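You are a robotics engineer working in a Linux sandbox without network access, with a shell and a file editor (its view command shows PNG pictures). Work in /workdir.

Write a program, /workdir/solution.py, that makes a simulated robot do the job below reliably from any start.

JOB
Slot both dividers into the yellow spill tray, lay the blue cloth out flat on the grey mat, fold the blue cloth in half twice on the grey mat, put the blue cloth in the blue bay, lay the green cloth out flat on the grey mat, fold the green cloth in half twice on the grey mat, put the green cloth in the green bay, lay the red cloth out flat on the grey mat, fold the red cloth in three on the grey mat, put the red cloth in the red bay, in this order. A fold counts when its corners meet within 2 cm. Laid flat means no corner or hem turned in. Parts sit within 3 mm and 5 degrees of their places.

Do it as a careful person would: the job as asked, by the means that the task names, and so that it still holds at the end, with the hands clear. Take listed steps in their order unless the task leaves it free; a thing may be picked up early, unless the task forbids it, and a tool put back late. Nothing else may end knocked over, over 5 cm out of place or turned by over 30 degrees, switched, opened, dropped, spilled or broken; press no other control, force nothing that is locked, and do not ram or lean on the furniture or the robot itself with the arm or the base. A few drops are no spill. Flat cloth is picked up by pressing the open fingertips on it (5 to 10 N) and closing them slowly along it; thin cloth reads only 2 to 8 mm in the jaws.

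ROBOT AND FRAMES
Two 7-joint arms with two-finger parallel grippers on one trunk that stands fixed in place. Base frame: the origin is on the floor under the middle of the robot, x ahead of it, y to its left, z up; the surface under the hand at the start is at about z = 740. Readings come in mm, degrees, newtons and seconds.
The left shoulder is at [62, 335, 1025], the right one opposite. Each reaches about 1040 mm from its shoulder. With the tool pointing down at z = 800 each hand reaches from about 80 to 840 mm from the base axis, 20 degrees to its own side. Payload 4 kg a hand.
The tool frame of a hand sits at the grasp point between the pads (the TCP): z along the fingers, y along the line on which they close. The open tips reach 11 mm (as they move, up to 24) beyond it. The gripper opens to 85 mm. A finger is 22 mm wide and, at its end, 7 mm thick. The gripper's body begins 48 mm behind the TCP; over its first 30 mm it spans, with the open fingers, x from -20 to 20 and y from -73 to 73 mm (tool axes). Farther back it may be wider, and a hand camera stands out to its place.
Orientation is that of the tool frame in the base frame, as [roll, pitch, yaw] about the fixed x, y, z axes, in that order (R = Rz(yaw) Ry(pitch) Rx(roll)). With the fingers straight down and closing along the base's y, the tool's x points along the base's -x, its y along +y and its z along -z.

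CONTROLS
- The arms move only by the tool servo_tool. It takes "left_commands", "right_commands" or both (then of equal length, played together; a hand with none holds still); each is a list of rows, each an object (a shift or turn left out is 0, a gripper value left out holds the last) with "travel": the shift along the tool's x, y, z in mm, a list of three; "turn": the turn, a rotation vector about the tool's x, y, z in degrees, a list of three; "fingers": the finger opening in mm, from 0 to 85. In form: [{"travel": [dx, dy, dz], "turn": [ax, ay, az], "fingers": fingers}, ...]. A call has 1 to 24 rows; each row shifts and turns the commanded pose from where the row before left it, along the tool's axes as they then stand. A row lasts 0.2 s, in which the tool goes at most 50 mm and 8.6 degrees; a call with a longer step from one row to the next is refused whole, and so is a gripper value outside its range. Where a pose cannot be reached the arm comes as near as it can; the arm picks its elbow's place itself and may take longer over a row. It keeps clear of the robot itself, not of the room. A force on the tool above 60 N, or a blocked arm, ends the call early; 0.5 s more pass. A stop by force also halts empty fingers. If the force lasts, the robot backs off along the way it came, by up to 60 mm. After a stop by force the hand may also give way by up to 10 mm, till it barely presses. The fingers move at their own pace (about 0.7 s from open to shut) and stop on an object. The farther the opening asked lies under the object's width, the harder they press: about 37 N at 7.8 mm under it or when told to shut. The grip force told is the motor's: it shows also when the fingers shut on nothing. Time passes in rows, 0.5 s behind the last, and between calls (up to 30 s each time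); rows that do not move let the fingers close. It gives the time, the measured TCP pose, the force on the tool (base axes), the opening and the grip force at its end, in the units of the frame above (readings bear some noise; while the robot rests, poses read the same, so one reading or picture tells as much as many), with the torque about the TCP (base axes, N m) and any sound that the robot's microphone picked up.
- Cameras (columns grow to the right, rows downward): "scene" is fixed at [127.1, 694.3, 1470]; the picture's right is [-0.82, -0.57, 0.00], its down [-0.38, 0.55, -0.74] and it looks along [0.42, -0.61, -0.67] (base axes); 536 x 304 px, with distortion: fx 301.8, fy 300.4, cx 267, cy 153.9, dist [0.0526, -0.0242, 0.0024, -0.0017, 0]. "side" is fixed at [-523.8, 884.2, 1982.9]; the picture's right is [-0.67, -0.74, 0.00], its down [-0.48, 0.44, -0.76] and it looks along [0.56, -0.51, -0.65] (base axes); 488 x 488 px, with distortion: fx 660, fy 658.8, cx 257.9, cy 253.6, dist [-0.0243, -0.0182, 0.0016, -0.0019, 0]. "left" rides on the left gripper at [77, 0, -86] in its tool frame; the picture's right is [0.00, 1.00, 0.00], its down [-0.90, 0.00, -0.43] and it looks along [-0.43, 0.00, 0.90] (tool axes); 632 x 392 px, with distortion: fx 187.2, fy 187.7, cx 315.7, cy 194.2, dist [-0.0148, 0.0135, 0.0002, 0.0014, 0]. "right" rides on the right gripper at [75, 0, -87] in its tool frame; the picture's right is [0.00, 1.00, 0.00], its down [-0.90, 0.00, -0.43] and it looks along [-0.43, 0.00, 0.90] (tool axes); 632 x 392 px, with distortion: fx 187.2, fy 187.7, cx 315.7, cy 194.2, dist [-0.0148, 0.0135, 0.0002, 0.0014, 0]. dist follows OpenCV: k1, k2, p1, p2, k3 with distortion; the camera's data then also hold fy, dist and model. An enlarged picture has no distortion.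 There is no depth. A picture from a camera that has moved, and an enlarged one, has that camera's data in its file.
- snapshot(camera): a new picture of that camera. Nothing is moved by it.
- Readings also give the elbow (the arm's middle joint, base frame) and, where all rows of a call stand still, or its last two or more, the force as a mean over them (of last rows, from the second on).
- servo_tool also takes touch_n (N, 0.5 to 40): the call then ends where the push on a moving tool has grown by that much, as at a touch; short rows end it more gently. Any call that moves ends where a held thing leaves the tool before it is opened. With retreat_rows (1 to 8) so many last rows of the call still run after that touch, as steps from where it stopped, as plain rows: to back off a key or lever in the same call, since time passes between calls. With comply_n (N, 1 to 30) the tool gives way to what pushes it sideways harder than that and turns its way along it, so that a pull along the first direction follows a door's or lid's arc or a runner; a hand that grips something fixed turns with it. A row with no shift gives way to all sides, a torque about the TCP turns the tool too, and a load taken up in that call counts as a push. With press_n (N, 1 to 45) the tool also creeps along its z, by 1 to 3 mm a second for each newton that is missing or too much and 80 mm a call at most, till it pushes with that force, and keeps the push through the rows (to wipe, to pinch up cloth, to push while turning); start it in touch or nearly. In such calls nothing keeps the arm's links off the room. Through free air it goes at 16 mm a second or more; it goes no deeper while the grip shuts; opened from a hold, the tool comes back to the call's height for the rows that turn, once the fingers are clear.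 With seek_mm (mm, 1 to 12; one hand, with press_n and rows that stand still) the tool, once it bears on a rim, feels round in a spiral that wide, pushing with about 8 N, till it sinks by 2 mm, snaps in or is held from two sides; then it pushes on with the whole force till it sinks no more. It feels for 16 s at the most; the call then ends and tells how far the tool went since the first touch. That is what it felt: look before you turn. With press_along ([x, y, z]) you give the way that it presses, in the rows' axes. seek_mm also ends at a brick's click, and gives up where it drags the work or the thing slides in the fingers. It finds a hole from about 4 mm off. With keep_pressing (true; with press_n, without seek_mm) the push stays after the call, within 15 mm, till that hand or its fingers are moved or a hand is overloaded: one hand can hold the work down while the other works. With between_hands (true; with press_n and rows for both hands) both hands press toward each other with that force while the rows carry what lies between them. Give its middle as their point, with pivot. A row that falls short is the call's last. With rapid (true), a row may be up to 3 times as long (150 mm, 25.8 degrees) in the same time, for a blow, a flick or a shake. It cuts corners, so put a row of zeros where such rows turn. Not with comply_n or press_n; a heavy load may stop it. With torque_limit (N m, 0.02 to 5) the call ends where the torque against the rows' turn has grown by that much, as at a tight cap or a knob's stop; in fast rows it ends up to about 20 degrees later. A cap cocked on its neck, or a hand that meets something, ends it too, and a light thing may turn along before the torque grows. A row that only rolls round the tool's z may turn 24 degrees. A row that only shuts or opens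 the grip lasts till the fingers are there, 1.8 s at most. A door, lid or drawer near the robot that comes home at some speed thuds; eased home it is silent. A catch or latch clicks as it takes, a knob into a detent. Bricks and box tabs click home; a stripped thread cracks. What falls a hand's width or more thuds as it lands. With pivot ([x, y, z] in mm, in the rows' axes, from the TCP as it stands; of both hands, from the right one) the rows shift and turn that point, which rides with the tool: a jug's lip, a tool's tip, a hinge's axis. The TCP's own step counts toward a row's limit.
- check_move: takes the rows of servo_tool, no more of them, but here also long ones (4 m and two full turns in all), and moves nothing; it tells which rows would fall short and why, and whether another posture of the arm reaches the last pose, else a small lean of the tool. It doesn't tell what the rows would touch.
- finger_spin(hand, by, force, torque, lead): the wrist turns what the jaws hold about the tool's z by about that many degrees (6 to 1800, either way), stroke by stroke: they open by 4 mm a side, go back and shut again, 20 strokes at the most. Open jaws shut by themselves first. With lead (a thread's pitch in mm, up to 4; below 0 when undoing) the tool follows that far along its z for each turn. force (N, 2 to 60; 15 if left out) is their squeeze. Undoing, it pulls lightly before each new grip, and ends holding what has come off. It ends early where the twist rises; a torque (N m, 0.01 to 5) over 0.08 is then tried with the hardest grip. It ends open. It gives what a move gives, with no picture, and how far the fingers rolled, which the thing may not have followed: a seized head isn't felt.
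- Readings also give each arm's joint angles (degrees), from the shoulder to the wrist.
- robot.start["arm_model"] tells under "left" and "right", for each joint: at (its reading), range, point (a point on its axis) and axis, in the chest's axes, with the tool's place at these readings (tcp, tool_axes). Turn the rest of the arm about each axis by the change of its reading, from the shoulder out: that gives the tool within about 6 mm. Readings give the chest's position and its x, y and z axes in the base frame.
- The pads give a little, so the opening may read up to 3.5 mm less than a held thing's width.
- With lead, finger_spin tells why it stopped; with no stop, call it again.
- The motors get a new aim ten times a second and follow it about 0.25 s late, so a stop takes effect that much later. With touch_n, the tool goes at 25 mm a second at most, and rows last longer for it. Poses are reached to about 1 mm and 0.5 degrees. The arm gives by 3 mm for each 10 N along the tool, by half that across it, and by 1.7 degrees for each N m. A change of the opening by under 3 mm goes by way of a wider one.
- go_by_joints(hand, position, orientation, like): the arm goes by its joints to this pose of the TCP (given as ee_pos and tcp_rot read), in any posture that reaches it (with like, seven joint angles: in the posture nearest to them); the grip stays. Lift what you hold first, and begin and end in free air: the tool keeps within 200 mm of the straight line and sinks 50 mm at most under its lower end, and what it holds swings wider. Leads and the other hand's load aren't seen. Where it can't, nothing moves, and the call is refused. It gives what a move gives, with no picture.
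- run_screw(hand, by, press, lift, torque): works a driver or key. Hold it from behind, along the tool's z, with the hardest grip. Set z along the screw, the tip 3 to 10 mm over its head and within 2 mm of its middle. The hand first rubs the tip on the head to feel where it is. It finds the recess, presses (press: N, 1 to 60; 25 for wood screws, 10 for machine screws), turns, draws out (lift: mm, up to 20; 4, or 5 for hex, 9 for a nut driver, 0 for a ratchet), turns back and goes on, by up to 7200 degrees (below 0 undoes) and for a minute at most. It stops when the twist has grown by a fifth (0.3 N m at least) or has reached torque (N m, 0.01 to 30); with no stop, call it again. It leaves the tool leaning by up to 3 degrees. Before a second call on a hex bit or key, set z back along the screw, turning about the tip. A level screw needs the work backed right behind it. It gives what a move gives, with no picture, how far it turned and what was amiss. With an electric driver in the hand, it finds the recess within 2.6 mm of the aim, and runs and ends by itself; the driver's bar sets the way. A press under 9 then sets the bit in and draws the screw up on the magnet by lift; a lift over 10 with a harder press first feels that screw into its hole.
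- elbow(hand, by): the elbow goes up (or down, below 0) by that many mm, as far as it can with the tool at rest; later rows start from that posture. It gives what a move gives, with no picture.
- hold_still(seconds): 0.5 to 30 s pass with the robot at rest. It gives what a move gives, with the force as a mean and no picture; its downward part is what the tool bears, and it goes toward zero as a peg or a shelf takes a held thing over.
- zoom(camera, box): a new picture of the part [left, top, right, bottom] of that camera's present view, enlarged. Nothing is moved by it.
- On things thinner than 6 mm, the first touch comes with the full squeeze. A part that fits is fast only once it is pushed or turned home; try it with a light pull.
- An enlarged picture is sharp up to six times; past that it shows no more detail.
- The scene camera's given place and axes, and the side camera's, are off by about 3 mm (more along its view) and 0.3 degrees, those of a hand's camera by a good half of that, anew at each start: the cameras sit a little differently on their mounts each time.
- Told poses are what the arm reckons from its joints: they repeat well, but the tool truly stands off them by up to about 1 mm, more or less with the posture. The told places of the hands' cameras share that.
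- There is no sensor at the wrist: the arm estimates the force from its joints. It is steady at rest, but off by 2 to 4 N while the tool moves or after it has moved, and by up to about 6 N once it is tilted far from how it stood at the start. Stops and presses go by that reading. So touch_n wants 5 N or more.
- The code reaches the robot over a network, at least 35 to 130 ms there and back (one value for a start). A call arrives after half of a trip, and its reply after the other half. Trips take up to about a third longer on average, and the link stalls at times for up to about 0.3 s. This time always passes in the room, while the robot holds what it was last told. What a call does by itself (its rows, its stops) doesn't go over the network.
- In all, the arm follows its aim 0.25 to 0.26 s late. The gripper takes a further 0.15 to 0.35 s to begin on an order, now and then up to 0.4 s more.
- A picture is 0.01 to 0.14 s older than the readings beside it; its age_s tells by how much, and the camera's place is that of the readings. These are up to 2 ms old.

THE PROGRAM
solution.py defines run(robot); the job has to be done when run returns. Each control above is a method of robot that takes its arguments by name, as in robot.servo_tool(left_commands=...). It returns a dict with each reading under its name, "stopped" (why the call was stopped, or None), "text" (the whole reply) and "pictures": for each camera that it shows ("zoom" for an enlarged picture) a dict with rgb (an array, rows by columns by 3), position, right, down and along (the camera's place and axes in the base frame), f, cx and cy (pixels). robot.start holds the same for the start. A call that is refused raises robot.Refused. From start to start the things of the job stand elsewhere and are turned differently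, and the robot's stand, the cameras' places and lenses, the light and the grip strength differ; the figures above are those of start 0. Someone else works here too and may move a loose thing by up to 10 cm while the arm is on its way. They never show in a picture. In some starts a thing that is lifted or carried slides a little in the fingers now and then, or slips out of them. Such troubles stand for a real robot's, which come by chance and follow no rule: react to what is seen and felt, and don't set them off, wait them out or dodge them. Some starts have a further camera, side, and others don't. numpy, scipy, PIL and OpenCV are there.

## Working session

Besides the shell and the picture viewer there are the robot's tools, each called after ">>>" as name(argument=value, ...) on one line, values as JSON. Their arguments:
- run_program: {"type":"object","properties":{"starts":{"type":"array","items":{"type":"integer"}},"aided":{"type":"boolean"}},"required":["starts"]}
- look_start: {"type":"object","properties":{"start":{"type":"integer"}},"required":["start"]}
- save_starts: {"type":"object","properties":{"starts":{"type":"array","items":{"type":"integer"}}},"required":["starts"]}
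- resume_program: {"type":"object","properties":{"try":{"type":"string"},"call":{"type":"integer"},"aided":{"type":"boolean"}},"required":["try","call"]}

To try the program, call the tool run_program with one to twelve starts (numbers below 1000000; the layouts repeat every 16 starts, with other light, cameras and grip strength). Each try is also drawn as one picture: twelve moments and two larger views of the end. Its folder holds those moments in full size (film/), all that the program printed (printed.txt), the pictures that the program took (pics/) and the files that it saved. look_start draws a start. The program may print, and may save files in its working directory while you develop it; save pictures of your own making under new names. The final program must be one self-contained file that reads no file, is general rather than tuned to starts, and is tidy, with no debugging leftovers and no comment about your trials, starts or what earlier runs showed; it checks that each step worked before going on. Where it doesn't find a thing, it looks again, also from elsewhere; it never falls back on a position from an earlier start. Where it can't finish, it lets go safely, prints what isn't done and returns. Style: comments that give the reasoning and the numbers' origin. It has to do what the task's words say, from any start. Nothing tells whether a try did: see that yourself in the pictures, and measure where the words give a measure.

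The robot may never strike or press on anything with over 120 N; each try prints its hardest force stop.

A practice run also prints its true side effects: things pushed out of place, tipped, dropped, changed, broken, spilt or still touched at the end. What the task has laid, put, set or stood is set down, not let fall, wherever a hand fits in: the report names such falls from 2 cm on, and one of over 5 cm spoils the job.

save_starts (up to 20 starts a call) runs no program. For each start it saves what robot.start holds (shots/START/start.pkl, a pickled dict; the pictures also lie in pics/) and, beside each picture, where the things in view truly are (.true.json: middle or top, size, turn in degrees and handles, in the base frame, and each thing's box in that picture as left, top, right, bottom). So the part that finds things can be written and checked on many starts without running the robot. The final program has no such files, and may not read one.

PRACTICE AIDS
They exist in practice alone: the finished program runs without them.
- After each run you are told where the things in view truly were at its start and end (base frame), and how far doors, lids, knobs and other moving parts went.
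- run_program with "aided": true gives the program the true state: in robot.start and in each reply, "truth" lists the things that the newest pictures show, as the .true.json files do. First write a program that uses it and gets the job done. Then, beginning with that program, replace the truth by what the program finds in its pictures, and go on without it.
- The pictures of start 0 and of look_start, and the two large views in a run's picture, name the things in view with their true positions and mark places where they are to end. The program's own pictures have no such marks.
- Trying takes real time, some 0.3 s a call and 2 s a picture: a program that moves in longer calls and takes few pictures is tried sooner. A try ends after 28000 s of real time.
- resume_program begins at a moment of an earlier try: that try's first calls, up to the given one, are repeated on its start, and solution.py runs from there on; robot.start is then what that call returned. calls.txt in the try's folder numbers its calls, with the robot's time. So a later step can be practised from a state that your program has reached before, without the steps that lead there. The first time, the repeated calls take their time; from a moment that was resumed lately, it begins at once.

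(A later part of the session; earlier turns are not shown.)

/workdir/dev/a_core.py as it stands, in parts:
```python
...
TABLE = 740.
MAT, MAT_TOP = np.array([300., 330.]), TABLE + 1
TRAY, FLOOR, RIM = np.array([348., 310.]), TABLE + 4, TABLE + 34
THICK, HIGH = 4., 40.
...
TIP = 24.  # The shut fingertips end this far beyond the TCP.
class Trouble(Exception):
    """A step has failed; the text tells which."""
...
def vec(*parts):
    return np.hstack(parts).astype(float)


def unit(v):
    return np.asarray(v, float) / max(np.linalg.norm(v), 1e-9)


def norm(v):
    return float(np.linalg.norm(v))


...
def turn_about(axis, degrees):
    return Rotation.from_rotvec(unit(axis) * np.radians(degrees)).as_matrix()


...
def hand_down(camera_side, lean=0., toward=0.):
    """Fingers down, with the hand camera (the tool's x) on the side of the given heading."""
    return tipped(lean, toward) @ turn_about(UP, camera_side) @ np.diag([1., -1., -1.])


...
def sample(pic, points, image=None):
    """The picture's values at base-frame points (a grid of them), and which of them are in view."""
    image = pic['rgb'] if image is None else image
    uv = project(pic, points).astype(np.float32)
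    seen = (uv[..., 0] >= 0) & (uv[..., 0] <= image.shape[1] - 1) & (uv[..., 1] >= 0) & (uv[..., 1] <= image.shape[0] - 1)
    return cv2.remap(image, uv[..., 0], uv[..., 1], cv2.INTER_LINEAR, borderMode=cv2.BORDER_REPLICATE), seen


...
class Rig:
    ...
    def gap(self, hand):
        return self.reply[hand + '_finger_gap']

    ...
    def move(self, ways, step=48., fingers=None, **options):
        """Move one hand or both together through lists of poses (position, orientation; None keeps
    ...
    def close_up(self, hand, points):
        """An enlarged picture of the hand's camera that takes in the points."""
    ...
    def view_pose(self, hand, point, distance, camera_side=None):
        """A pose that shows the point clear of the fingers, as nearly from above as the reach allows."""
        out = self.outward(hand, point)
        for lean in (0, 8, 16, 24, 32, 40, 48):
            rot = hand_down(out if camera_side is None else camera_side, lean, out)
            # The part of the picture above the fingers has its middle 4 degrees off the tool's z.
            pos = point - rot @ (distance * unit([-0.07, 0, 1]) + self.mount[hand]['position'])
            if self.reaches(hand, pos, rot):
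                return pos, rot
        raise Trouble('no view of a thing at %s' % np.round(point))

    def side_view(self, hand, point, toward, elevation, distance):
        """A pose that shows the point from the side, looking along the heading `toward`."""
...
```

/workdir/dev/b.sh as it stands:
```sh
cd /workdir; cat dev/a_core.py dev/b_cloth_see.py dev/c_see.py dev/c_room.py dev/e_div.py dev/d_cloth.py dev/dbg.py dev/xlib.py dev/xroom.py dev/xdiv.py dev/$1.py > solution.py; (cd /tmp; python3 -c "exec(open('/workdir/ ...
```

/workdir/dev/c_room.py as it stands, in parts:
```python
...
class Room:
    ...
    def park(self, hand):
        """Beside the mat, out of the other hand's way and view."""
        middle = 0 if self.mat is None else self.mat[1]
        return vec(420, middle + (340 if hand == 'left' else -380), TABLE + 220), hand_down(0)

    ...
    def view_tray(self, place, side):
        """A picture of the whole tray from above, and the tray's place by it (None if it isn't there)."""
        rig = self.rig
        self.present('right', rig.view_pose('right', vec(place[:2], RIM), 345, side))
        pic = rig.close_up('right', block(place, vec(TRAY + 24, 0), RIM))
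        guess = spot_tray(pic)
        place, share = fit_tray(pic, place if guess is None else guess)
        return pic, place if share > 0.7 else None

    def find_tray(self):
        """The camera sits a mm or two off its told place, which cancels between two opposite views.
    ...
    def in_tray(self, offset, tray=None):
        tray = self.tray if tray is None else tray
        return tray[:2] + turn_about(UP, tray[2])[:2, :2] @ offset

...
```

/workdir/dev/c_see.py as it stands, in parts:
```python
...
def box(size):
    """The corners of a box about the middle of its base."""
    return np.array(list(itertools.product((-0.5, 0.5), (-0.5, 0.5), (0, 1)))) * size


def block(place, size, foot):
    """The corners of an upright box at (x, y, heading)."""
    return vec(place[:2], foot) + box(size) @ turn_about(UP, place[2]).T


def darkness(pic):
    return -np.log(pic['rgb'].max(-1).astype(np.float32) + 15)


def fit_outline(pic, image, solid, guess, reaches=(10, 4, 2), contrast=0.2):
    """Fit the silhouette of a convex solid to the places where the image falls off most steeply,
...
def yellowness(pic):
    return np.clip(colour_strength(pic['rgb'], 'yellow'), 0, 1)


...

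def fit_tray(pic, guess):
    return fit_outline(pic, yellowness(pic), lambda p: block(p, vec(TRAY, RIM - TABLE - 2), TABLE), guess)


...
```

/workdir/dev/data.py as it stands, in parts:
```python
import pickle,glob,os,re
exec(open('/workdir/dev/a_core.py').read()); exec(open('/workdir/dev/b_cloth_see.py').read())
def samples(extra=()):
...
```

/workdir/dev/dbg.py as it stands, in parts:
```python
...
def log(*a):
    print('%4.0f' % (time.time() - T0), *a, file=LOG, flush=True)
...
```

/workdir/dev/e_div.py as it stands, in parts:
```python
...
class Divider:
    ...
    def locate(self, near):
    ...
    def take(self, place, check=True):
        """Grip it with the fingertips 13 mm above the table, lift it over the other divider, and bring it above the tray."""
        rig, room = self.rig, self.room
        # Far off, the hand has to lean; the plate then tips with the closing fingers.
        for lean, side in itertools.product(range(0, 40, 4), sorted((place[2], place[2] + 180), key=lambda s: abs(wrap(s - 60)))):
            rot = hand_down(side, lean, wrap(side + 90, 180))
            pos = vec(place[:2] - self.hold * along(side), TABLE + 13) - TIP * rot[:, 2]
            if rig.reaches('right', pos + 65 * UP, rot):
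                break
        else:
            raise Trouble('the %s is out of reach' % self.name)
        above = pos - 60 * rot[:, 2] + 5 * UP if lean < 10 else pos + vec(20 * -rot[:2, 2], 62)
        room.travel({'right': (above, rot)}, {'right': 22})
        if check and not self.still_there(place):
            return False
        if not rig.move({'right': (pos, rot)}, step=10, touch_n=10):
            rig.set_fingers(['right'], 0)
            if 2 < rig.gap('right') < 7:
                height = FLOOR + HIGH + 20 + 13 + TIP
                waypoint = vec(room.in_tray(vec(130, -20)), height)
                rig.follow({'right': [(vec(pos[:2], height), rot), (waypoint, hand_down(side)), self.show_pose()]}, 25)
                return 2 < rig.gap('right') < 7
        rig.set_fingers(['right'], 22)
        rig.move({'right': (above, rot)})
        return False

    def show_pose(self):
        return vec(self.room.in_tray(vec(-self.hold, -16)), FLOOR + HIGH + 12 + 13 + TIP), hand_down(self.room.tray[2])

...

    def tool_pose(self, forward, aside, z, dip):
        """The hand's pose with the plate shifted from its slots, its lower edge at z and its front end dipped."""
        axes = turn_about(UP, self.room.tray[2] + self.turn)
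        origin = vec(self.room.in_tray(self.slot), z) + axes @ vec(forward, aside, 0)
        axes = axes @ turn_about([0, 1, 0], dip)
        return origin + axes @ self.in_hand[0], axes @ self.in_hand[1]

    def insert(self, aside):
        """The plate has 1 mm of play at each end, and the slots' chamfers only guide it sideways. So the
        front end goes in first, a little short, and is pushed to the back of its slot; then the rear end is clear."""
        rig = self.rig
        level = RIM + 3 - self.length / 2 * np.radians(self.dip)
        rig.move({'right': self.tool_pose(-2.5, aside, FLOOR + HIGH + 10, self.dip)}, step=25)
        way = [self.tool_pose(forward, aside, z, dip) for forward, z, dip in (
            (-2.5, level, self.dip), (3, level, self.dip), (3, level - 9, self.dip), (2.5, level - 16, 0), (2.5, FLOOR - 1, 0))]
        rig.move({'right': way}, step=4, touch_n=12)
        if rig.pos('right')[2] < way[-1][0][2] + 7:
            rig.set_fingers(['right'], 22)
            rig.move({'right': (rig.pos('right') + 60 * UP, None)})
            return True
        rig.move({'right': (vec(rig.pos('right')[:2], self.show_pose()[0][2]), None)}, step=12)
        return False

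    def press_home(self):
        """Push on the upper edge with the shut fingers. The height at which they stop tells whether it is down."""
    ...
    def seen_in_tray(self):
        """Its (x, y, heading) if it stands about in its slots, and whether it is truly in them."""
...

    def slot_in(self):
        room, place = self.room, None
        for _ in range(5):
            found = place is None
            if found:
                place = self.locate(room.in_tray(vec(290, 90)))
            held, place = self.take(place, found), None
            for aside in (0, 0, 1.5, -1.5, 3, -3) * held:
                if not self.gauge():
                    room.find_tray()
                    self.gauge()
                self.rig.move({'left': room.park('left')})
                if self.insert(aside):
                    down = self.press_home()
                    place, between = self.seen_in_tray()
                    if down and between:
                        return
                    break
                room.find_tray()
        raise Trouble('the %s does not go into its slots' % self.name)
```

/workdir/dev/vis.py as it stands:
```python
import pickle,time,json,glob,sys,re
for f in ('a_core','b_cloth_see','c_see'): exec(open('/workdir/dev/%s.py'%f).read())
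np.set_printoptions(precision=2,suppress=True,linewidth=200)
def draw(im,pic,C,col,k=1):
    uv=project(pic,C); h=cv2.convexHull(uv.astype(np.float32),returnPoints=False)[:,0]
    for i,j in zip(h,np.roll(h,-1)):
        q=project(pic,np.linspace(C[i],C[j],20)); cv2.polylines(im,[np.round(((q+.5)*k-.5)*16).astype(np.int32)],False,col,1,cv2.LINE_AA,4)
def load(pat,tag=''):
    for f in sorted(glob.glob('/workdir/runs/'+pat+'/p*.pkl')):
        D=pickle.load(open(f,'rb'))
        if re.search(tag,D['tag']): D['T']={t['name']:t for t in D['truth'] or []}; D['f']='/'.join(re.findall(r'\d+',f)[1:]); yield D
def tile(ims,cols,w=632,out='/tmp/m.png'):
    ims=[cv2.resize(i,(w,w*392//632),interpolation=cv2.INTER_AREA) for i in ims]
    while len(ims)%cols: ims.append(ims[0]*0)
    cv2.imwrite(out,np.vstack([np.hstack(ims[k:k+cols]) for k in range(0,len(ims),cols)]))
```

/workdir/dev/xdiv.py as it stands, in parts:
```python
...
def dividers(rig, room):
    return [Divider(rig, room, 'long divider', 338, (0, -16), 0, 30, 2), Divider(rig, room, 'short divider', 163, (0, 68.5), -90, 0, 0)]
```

View /tmp/m.png

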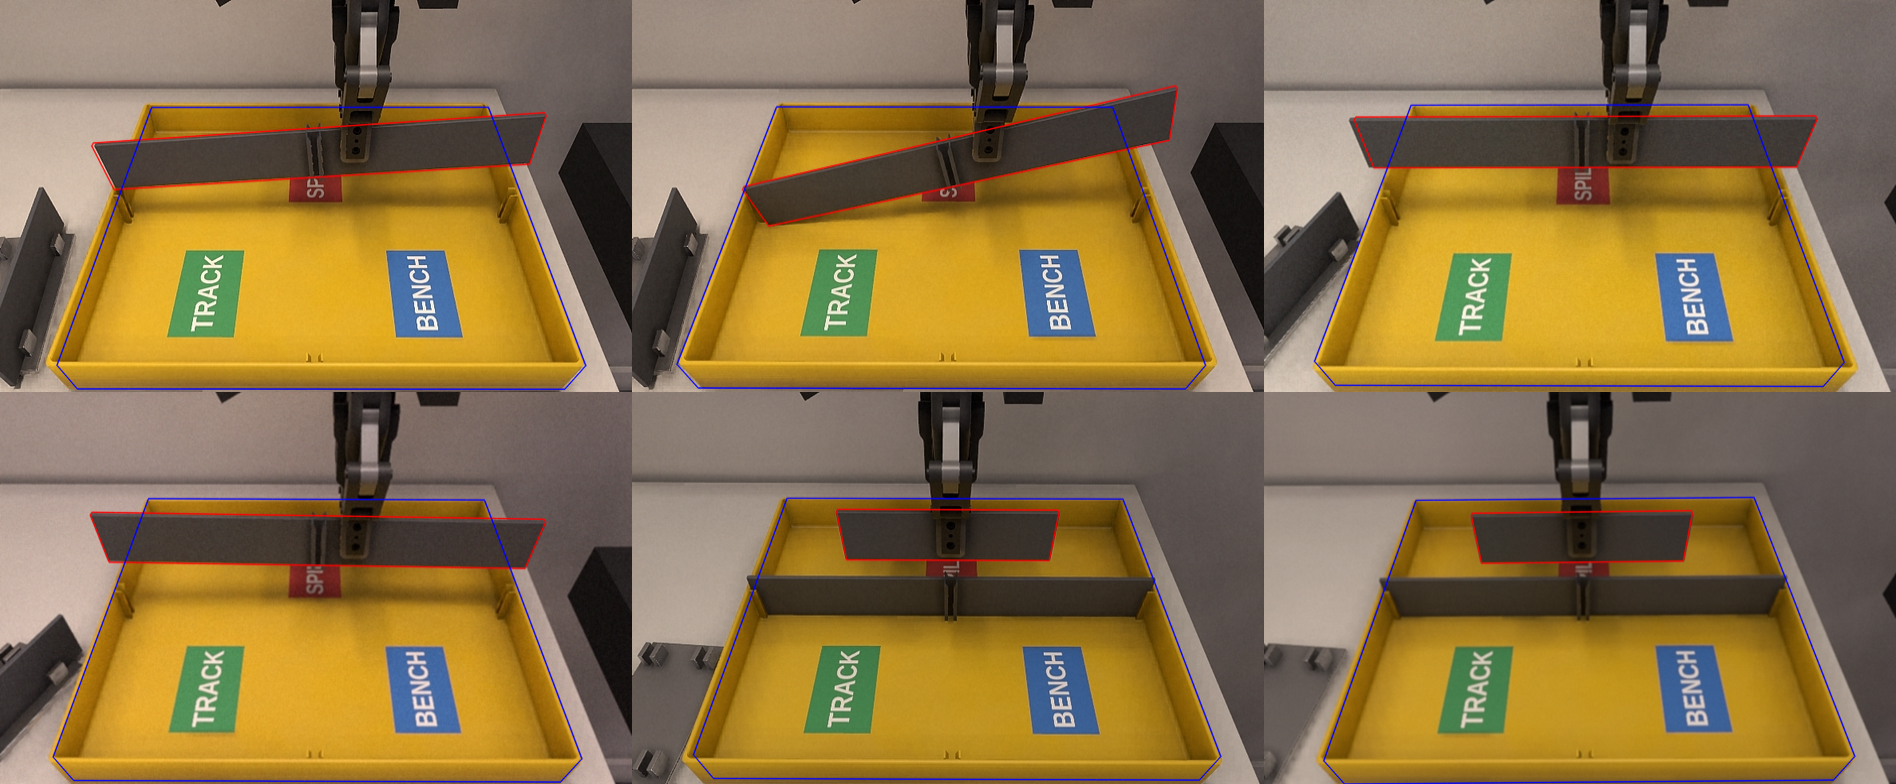

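```bash
cd /workdir && python3 - <<'EOF'
p='/workdir/dev/a_core.py'; s=open(p).read()
s=s.replace("""            # The part of the picture above the fingers has its middle 4 degrees off the tool's z.
            pos = point - rot @ (distance * unit([-0.07, 0, 1])""","""            # Above the fingers the picture spans from 0.37 ahead of the tool's z to 0.59 behind it, per unit of distance.
            pos = point - rot @ (distance * unit([-0.11, 0, 1])""")
open(p,'w').write(s)
p='/workdir/dev/c_see.py'; s=open(p).read()
s=s.replace('''def fit_tray(pic, guess):
    return fit_outline(pic, yellowness(pic), lambda p: block(p, vec(TRAY, RIM - TABLE - 2), TABLE), guess)
''','''def fit_tray(pic, guess, rise=0.):
    """The tray's (x, y, heading) and how much higher than the table the picture makes it stand, and the share borne out."""
    # The rim is rounded, and widest 2 mm under its top.
    return fit_outline(pic, yellowness(pic), lambda p: block(p, vec(TRAY, RIM - TABLE - 2), TABLE + p[3]), vec(guess, rise), (14, 7, 4, 2))
''').replace("guess, rise=0.)","guess)").replace("vec(guess, rise)","vec(guess, 0)")
open(p,'w').write(s)
p='/workdir/dev/c_room.py'; s=open(p).read()
s=s.replace("vec(place[:2], RIM), 345, side","vec(place[:2], RIM), 360, side").replace("return pic, place if share > 0.7 else None","return pic, place[:3] if share > 0.7 else None")
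open(p,'w').write(s)
p='/workdir/dev/e_div.py'; s=open(p).read()
a=s.index('    def show_pose'); b=s.index('    def tool_pose')
s=s[:a]+'''    def holding(self):
        return 2 < self.rig.gap('right') < 7

    def show_pose(self):
        """Lengthwise above the tray's right half, 12 mm over the height of a slotted divider."""
        return vec(self.room.in_tray(vec(-self.hold, -60)), FLOOR + HIGH + 12 + 13 + TIP), hand_down(self.room.tray[2])

    def gauge(self):
        """See from the side how it sits in the fingers, where it can slide and tip in its own plane.
        The tray in the same picture makes up for that camera's error. Tells whether the tray is where it was."""
        rig, room = self.rig, self.room
        rig.move({'right': self.show_pose()}, step=25)
        pos, rot = rig.pos('right'), rig.rot('right')
        upright = rot @ np.diag([1., -1., -1.])

        def pose(p):
            return pos + upright @ vec(p[0], 0, p[1]), upright @ turn_about([0, 1, 0], p[2])

        def corners(p):
            origin, axes = pose(p)
            return origin + box(vec(self.length + p[3], THICK, HIGH)) @ axes.T

        for elevation in (35, 45, 28):
            rig.move({'left': rig.side_view('left', vec(room.tray[:2], RIM + 20), -90, elevation, 400)}, fingers={'left': 85})
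            pic = rig.close_up('left', block(room.tray, vec(TRAY + 20, 110), TABLE))
            seen, share = fit_tray(pic, room.tray)
            error = vec(seen[:2] - room.tray[:2], seen[3])
            settled = share > 0.5 and norm(error) < 14 and abs(seen[2] - room.tray[2]) < 1
            pic = dict(pic, position=pic['position'] - error * settled)
            guesses = [vec(self.hold + s, -TIP - 11, tip, 0) for s, tip in itertools.product((0, -14, 14), (0, -5, 5, -11, 11))]
            fits = [fit_outline(pic, darkness(pic), corners, guess, contrast=0.15) for guess in guesses]
            fit, share = max(fits, key=lambda f: f[1] - (abs(f[0][3]) > 6))
            if share > 0.5 and abs(fit[3]) < 6:
                origin, axes = pose(fit)
                self.in_hand = axes.T @ (pos - origin), axes.T @ rot
                rig.move({'left': room.park('left')})
                return settled
        raise Trouble('the %s is not to be seen in the hand' % self.name)

'''+s[b:]
s=s.replace("            if 2 < rig.gap('right') < 7:\n","            if self.holding():\n").replace("                return 2 < rig.gap('right') < 7\n","                return self.holding()\n")
s=s.replace("vec(130, -20)","vec(130, -30)")
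a=s.index('    def slot_in')
s=s[:a]+'''    def slot_in(self):
        room, place = self.room, None
        for aside in (0, 0, 0, 0, 1.5, -1.5, 0, 3, -3):
            if self.holding():
                room.find_tray()
            elif not (self.take(self.locate(room.in_tray(vec(290, 90)))) if place is None else self.take(place, False)):
                place = None
                continue
            if not self.gauge():
                room.find_tray()
                self.gauge()
            if self.insert(aside):
                down = self.press_home()
                place, between = self.seen_in_tray()
                if down and between:
                    return
        raise Trouble('the %s does not go into its slots' % self.name)
'''
open(p,'w').write(s)
EOF
sed -i 's/(0, -16), 0, 30, 2)/(0, -16), 0, 23, 2)/' dev/xdiv.py
cat > /tmp/t7.py <<'EOF'
exec(open('/workdir/dev/vis.py').read())
for D in load('030_start*','gauge'):
    pic=D['pic']; r=D['reply']; pos=vec(r['right_ee_pos']); rot=Rotation.from_euler('xyz',r['right_tcp_rot'],degrees=True).as_matrix()
    name='long divider' if abs(pos[0]-D['T']['spill tray']['centre'][0])>15 else 'short divider'
    d=D['T'][name]; L=338 if name[0]=='l' else 163; hold=30 if L>200 else 0
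    up=rot@np.diag([1.,-1,-1])
    c=vec(D['T']['spill tray']['centre'][:2],D['T']['spill tray']['yaw']+90); t,sh=fit_tray(pic,c)
    pic=dict(pic,position=pic['position']-vec(t[:2]-c[:2],t[3]))
    def corners(p): return pos+up@vec(p[0],0,p[1])+box(vec(L+p[3],4,40))@(up@turn_about([0,1,0],p[2])).T
    guesses = [vec(hold + s, -TIP - 11, tip,0) for s, tip in itertools.product((0, -14, 14), (0, -5, 5, -11, 11))]
    fit, share = max((fit_outline(pic, darkness(pic), corners, guess, contrast=0.15) for guess in guesses), key=lambda f: f[1]-(abs(f[0][3])>6))
    print(D['f'],corners(fit).mean(0)-d['centre'],round(fit[3],1),round(share,2),'tray',t-vec(c,0),round(sh,2))
EOF
python3 /tmp/t7.py; bash dev/b.sh x15
```

```text
0/025 [-0.27 -0.8  -2.11] 2.0 0.95 tray [ 0.95 -3.85 -0.12  6.39] 0.81
0/056 [ 1.42 -0.51 -3.24] 2.7 0.93 tray [ 0.56 -3.61 -0.18  6.33] 0.83
0/068 [ 0.45 -0.93 -2.63] 2.0 0.91 tray [ 0.74 -3.12 -0.29  6.24] 0.86
0/079 [-2.35 -1.19 -2.29] -2.9 0.89 tray [ 0.87 -3.33 -0.29  6.43] 0.87
0/091 [ 5.6  -0.98 26.44] 2.2 0.19 tray [ 1.19 -3.47  0.1   6.67] 0.84
0/102 [-23.54  -0.85  28.81] -4.6 0.21 tray [ 0.35 -3.82 -0.07  6.25] 0.82
1/024 [-0.66  0.57 -2.18] 0.5 0.93 tray [-2.31  3.28 -0.11  5.69] 0.53
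13/036 [ 0.11 -0.1  -4.37] 4.5 0.89 tray [ 0.31 -3.59  0.09  2.2 ] 0.54
2/054 [-0.22 -0.61 -1.78] 0.7 0.95 tray [ 0.74  2.13 -0.25  5.22] 0.54
2/078 [-0.91  0.17 -2.07] -0.1 0.92 tray [ 0.07  1.78 -0.17  5.11] 0.67
2/091 [-1.03 -0.7  -4.42] 2.1 0.94 tray [ 0.26 -1.33 -0.22  5.29] 0.6
5/025 [-0.28  0.25 -3.88] 3.0 0.95 tray [ 0.91 -0.64 -0.09  3.47] 0.56
5/049 [-0.67  0.35 -2.31] 0.5 0.91 tray [1.01 0.54 0.13 3.02] 0.58
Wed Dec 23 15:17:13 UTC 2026
```

```bash
cd /workdir && python3 - <<'EOF'
p='/workdir/dev/c_see.py'; s=open(p).read()
s+='''

def fit_held_divider(pic, length, pos, rot):
    """The origin and axes of a divider that lies in the plane between the fingers, or None."""
    upright = rot @ np.diag([1., -1., -1.])

    def placed(p, points):
        return pos + (vec(p[0], 0, p[1]) + points @ turn_about([0, 1, 0], p[2]).T) @ upright.T

    def rim(margin):
        u, v = np.linspace(-0.45, 0.45, 16) * length, np.linspace(0.2, 0.8, 6) * HIGH
        return np.array([(a, 0, b) for a in u for b in (-margin, HIGH + margin)] + [(a * (length / 2 + margin), 0, b) for a in (-1, 1) for b in v])

    guesses = np.array(list(itertools.product(range(-28, 53, 4), range(-52, -19, 4), np.arange(-21, 22, 1.5), [0])))
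    dark = darkness(pic)
    inside, outside = (sample(pic, np.array([placed(p, points) for p in guesses]), dark)[0] for points in (rim(-4), rim(4)))
    guess = guesses[np.clip(inside - outside, -0.4, 0.4).sum(1).argmax()]
    fit, share = fit_outline(pic, dark, lambda p: placed(p, box(vec(length + p[3], THICK, HIGH))), guess, (6, 4, 2), 0.15)
    return (placed(fit, np.zeros(3)), upright @ turn_about([0, 1, 0], fit[2])) if share > 0.5 and abs(fit[3]) < 7 else None
'''
open(p,'w').write(s)
p='/workdir/dev/e_div.py'; s=open(p).read()
a=s.index("        upright = rot @"); b=s.index("        for elevation in")
s=s[:a]+s[b:]
a=s.index("            pic = dict(pic, position="); b=s.index("                self.in_hand = axes.T")
s=s[:a]+'''            found = fit_held_divider(dict(pic, position=pic['position'] - error * settled), self.length, pos, rot)
            if found:
                origin, axes = found
'''+s[b:]
open(p,'w').write(s)
EOF
cat > /tmp/t7.py <<'EOF'
exec(open('/workdir/dev/vis.py').read())
G=list(load('030_start*','gauge')); TOP=[D for D in load('029_start*','tray-?90')]
for TRAY,RIM in ((vec(348,310),774),(vec(346,308),776),(vec(345,307),777.5)):
    print(TRAY,RIM,'top',np.mean([fit_tray(D['pic'],vec(D['T']['spill tray']['centre'][:2],0))[0][3] for D in TOP])); E=[]
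    for D in G:
        pic=D['pic']; r=D['reply']; pos=vec(r['right_ee_pos']); rot=Rotation.from_euler('xyz',r['right_tcp_rot'],degrees=True).as_matrix()
        name='long divider' if abs(pos[0]-D['T']['spill tray']['centre'][0])>15 else 'short divider'
        d=D['T'][name]; L=338 if name[0]=='l' else 163
        c=vec(D['T']['spill tray']['centre'][:2],D['T']['spill tray']['yaw']+90); t,sh=fit_tray(pic,c)
        f=fit_held_divider(dict(pic,position=pic['position']-vec(t[:2]-c[:2],t[3])),L,pos,rot)
        E.append(vec(f[0]+20*f[1][:,2]-d['centre'] if f else [np.nan]*3,t-vec(c,0),sh))
    print(np.array(E).T)
EOF
python3 /tmp/t7.py
```

```text
[348. 310.] 774 top -0.6249829623388019
[[ -0.27   1.42   0.42   0.52 -18.47 -34.4   -0.66   0.1   -0.18  -0.92  -1.06  -0.27  -0.67]
 [ -0.8   -0.51  -0.93  -1.14  -0.85  -0.8    0.57  -0.1   -0.61   0.17  -0.7    0.25   0.35]
 [ -2.12  -3.25  -2.67  -3.04   1.95   3.99  -2.18  -4.41  -1.78  -2.06  -4.39  -3.88  -2.3 ]
 [  0.95   0.56   0.74   0.87   1.19   0.35  -2.31   0.31   0.74   0.07   0.26   0.91   1.01]
 [ -3.85  -3.61  -3.12  -3.33  -3.47  -3.82   3.28  -3.59   2.13   1.78  -1.33  -0.64   0.54]
 [ -0.12  -0.18  -0.29  -0.29   0.1   -0.07  -0.11   0.09  -0.25  -0.17  -0.22  -0.09   0.13]
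 [  6.39   6.33   6.24   6.43   6.67   6.25   5.69   2.2    5.22   5.11   5.29   3.47   3.02]
 [  0.81   0.83   0.86   0.87   0.84   0.82   0.53   0.54   0.54   0.67   0.6    0.56   0.58]]
[346. 308.] 776 top -0.3222401314381875
[[ -0.25   1.5    0.39   0.48 -18.42 -35.75  -0.68   0.09  -0.16  -0.91  -1.04  -0.22  -0.75]
 [ -0.79  -0.51  -0.93  -1.15  -0.86  -0.81   0.57  -0.1   -0.6    0.18  -0.7    0.24   0.34]
 [ -1.03  -2.14  -1.54  -1.93   3.11   5.47  -0.77  -3.51  -0.27  -0.54  -1.13  -2.97   0.51]
 [  0.93   0.5    0.75   0.87   1.15   0.36  -2.28   0.33   0.73   0.07   0.29   0.87   1.08]
 [ -3.11  -2.95  -2.44  -2.65  -2.73  -3.13   4.81  -2.95   3.82   3.37   2.94   0.05   5.19]
 [ -0.12  -0.18  -0.28  -0.28   0.13  -0.05  -0.09   0.13  -0.25  -0.18  -0.18  -0.11   0.02]
 [  5.77   5.65   5.57   5.79   6.01   5.55   5.13   1.71   4.68   4.56   4.65   2.95   2.79]
 [  0.86   0.88   0.91   0.92   0.89   0.87   0.53   0.52   0.54   0.67   0.61   0.52   0.67]]
[345. 307.] 777.5 top -0.6601687431796852
[[-0.25  1.43  0.43  0.5   0.98   nan -0.7   0.07 -0.18 -0.93 -1.01 -0.26 -0.74]
 [-0.79 -0.52 -0.93 -1.15 -0.8    nan  0.57 -0.11 -0.6   0.18 -0.7   0.24  0.34]
 [-0.21 -1.32 -0.74 -1.14 -0.26   nan  0.46 -2.68  0.93  0.68  0.16 -2.15  1.73]
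 [ 0.9   0.53  0.71  0.85  1.12  0.34 -2.26  0.35  0.74  0.1   0.28  0.91  1.07]
 [-2.94 -2.78 -2.25 -2.47 -2.46 -2.88  5.68 -2.84  4.58  4.16  3.81  0.15  5.91]
 [-0.12 -0.19 -0.29 -0.3   0.07 -0.09 -0.1   0.11 -0.25 -0.18 -0.18 -0.08  0.02]
 [ 5.06  4.94  4.89  5.11  5.3   4.89  4.36  0.93  3.9   3.79  3.88  2.2   2.01]
 [ 0.86  0.88  0.91  0.92  0.87  0.85  0.53  0.51  0.53  0.66  0.62  0.51  0.66]]
```

```bash
cd /workdir && python3 - <<'EOF'
p='/workdir/dev/a_core.py'; s=open(p).read()
s=s.replace("np.array([348., 310.])","np.array([346., 308.])"); open(p,'w').write(s)
p='/workdir/dev/c_see.py'; s=open(p).read()
s=s.replace('''    # The rim is rounded, and widest 2 mm under its top.
    return fit_outline(pic, yellowness(pic), lambda p: block(p, vec(TRAY, RIM - TABLE - 2), TABLE + p[3]), vec(guess, 0), (14, 7, 4, 2))''','''    return fit_outline(pic, yellowness(pic), lambda p: block(p, vec(TRAY, 0), RIM + p[3]), vec(guess, 0), (14, 7, 4, 2))''').replace("the tray's (x, y, heading) and how much higher than the table","")
open(p,'w').write(s)
EOF
cat > /tmp/t7.py <<'EOF'
exec(open('/workdir/dev/vis.py').read())
G=list(load('030_start*','gauge')); E=[]; ims=[]
for D in G:
    pic=D['pic']; r=D['reply']; pos=vec(r['right_ee_pos']); rot=Rotation.from_euler('xyz',r['right_tcp_rot'],degrees=True).as_matrix()
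    name='long divider' if abs(pos[0]-D['T']['spill tray']['centre'][0])>15 else 'short divider'
    d=D['T'][name]; L=338 if name[0]=='l' else 163
    c=vec(D['T']['spill tray']['centre'][:2],D['T']['spill tray']['yaw']+90); t,sh=fit_tray(pic,c)
    p2=dict(pic,position=pic['position']-vec(t[:2]-c[:2],t[3])); f=fit_held_divider(p2,L,pos,rot)
    E.append(vec(f[0]+20*f[1][:,2]-d['centre'] if f else [np.nan]*3,t-vec(c,0),sh))
    im=pic['rgb'][...,::-1].copy(); draw(im,pic,block(t,vec(TRAY,0),RIM+t[3]),(255,0,0)); ims.append(im)
    if f: draw(im,p2,f[0]+box(vec(L,4,40))@f[1].T,(0,0,255))
print(np.array(E).T); tile([ims[k] for k in (4,5,7)],3)
EOF
python3 /tmp/t7.py
```

```text
[[  nan   nan   nan   nan   nan   nan -0.68  0.12 -0.14 -0.95 -1.03 -0.3  -0.76]
 [  nan   nan   nan   nan   nan   nan  0.57 -0.12 -0.6   0.18 -0.7   0.24  0.34]
 [  nan   nan   nan   nan   nan   nan -0.64 -0.57 -0.16 -0.43 -0.8   0.4   0.56]
 [ 0.97  0.6   0.82  0.99  1.46  0.71 -2.29  0.36  0.71  0.11  0.3   0.94  1.08]
 [15.53 15.73 16.34 15.99 15.74 15.63  5.3   2.25  4.21  3.74  3.73  6.02  5.44]
 [-0.12 -0.19 -0.3  -0.31  0.09 -0.1  -0.1   0.16 -0.28 -0.18 -0.17 -0.01  0.02]
 [ 5.99  5.88  5.85  6.04  6.23  5.85  5.25  1.83  4.79  4.68  4.78  3.1   2.89]
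 [ 0.65  0.69  0.71  0.72  0.67  0.68  0.57  0.58  0.58  0.72  0.66  0.57  0.7 ]]
```

View /tmp/m.png

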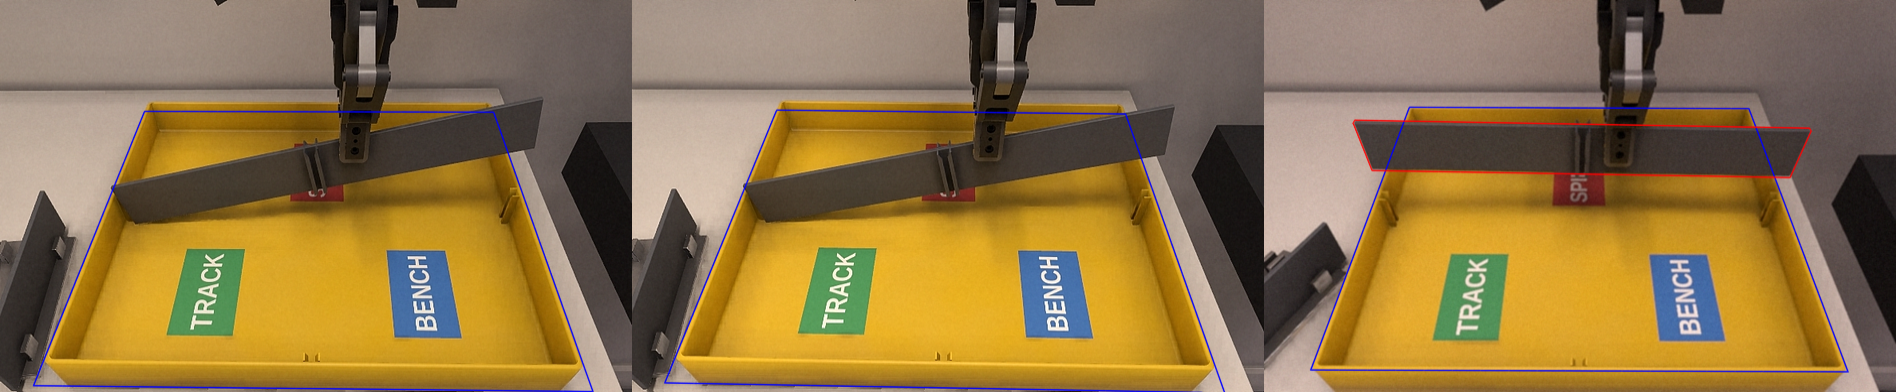

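```bash
cd /workdir && python3 - <<'EOF'
p='/workdir/dev/c_see.py'; s=open(p).read()
s=s.replace('''    return fit_outline(pic, yellowness(pic), lambda p: block(p, vec(TRAY, 0), RIM + p[3]), vec(guess, 0), (14, 7, 4, 2))''','''    def corners(p):
        # The rim overhangs the walls by 4 mm.
        return np.vstack([block(p, vec(TRAY, 0), RIM + p[3]), block(p, vec(TRAY - 8, 0), TABLE + p[3])])

    return fit_outline(pic, yellowness(pic), corners, vec(guess, 0), (14, 7, 4, 2))''')
s=s.replace("range(-28, 53, 4), range(-52, -19, 4)","range(-28, 53, 4), range(-56, -19, 4)")
open(p,'w').write(s)
p='/workdir/dev/e_div.py'; s=open(p).read()
s=s.replace("share > 0.5 and norm(error) < 14","share > 0.4 and norm(error) < 16").replace("level = RIM + 3 -","level = RIM + 2.5 -")
open(p,'w').write(s)
EOF
python3 /tmp/t7.py;  bash dev/b.sh x15; cat > dev/dl.sh <<'EOF'
cd /workdir; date; for d in runs/$1_*; do echo == $d; grep -E "DIV|!!" $d/log.txt | grep -vE 'as much as was asked|there True|mat err|DIV seen.*True' | sed -E 's/q=\[[^]]*\]//g; s/ +/ /g; s/DIV //; s/array//g; s/^ *[0-9]+ //; s/\[ /[/g; s/\.([] ])/\1/g' | cut -c1-150 | tr '\n' '|' ; echo; done
EOF
```

```text
[[-0.32  1.32  0.42  0.38  0.72  0.44 -0.61  0.16 -0.15 -0.94 -1.01 -0.29 -0.74]
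 [-0.79 -0.53 -0.93 -1.17 -0.81 -0.66  0.57 -0.12 -0.6   0.18 -0.7   0.24  0.34]
 [ 1.07 -0.    0.54  0.31  1.02  0.4  -0.63 -1.03 -0.37 -0.46 -1.01 -0.41  0.42]
 [ 0.93  0.55  0.73  0.88  1.24  0.42 -2.32  0.32  0.71  0.11  0.28  0.93  1.07]
 [ 0.95  1.12  1.65  1.4   1.19  0.94  5.27  1.05  3.57  3.8   3.29  4.02  4.95]
 [-0.14 -0.21 -0.31 -0.31  0.14 -0.09 -0.12  0.12 -0.3  -0.19 -0.2  -0.02  0.06]
 [ 6.14  6.01  5.98  6.14  6.39  5.97  5.24  1.59  4.66  4.72  4.72  2.72  2.75]
 [ 0.75  0.79  0.86  0.86  0.81  0.8   0.56  0.72  0.63  0.7   0.72  0.74  0.69]]
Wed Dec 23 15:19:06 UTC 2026
```

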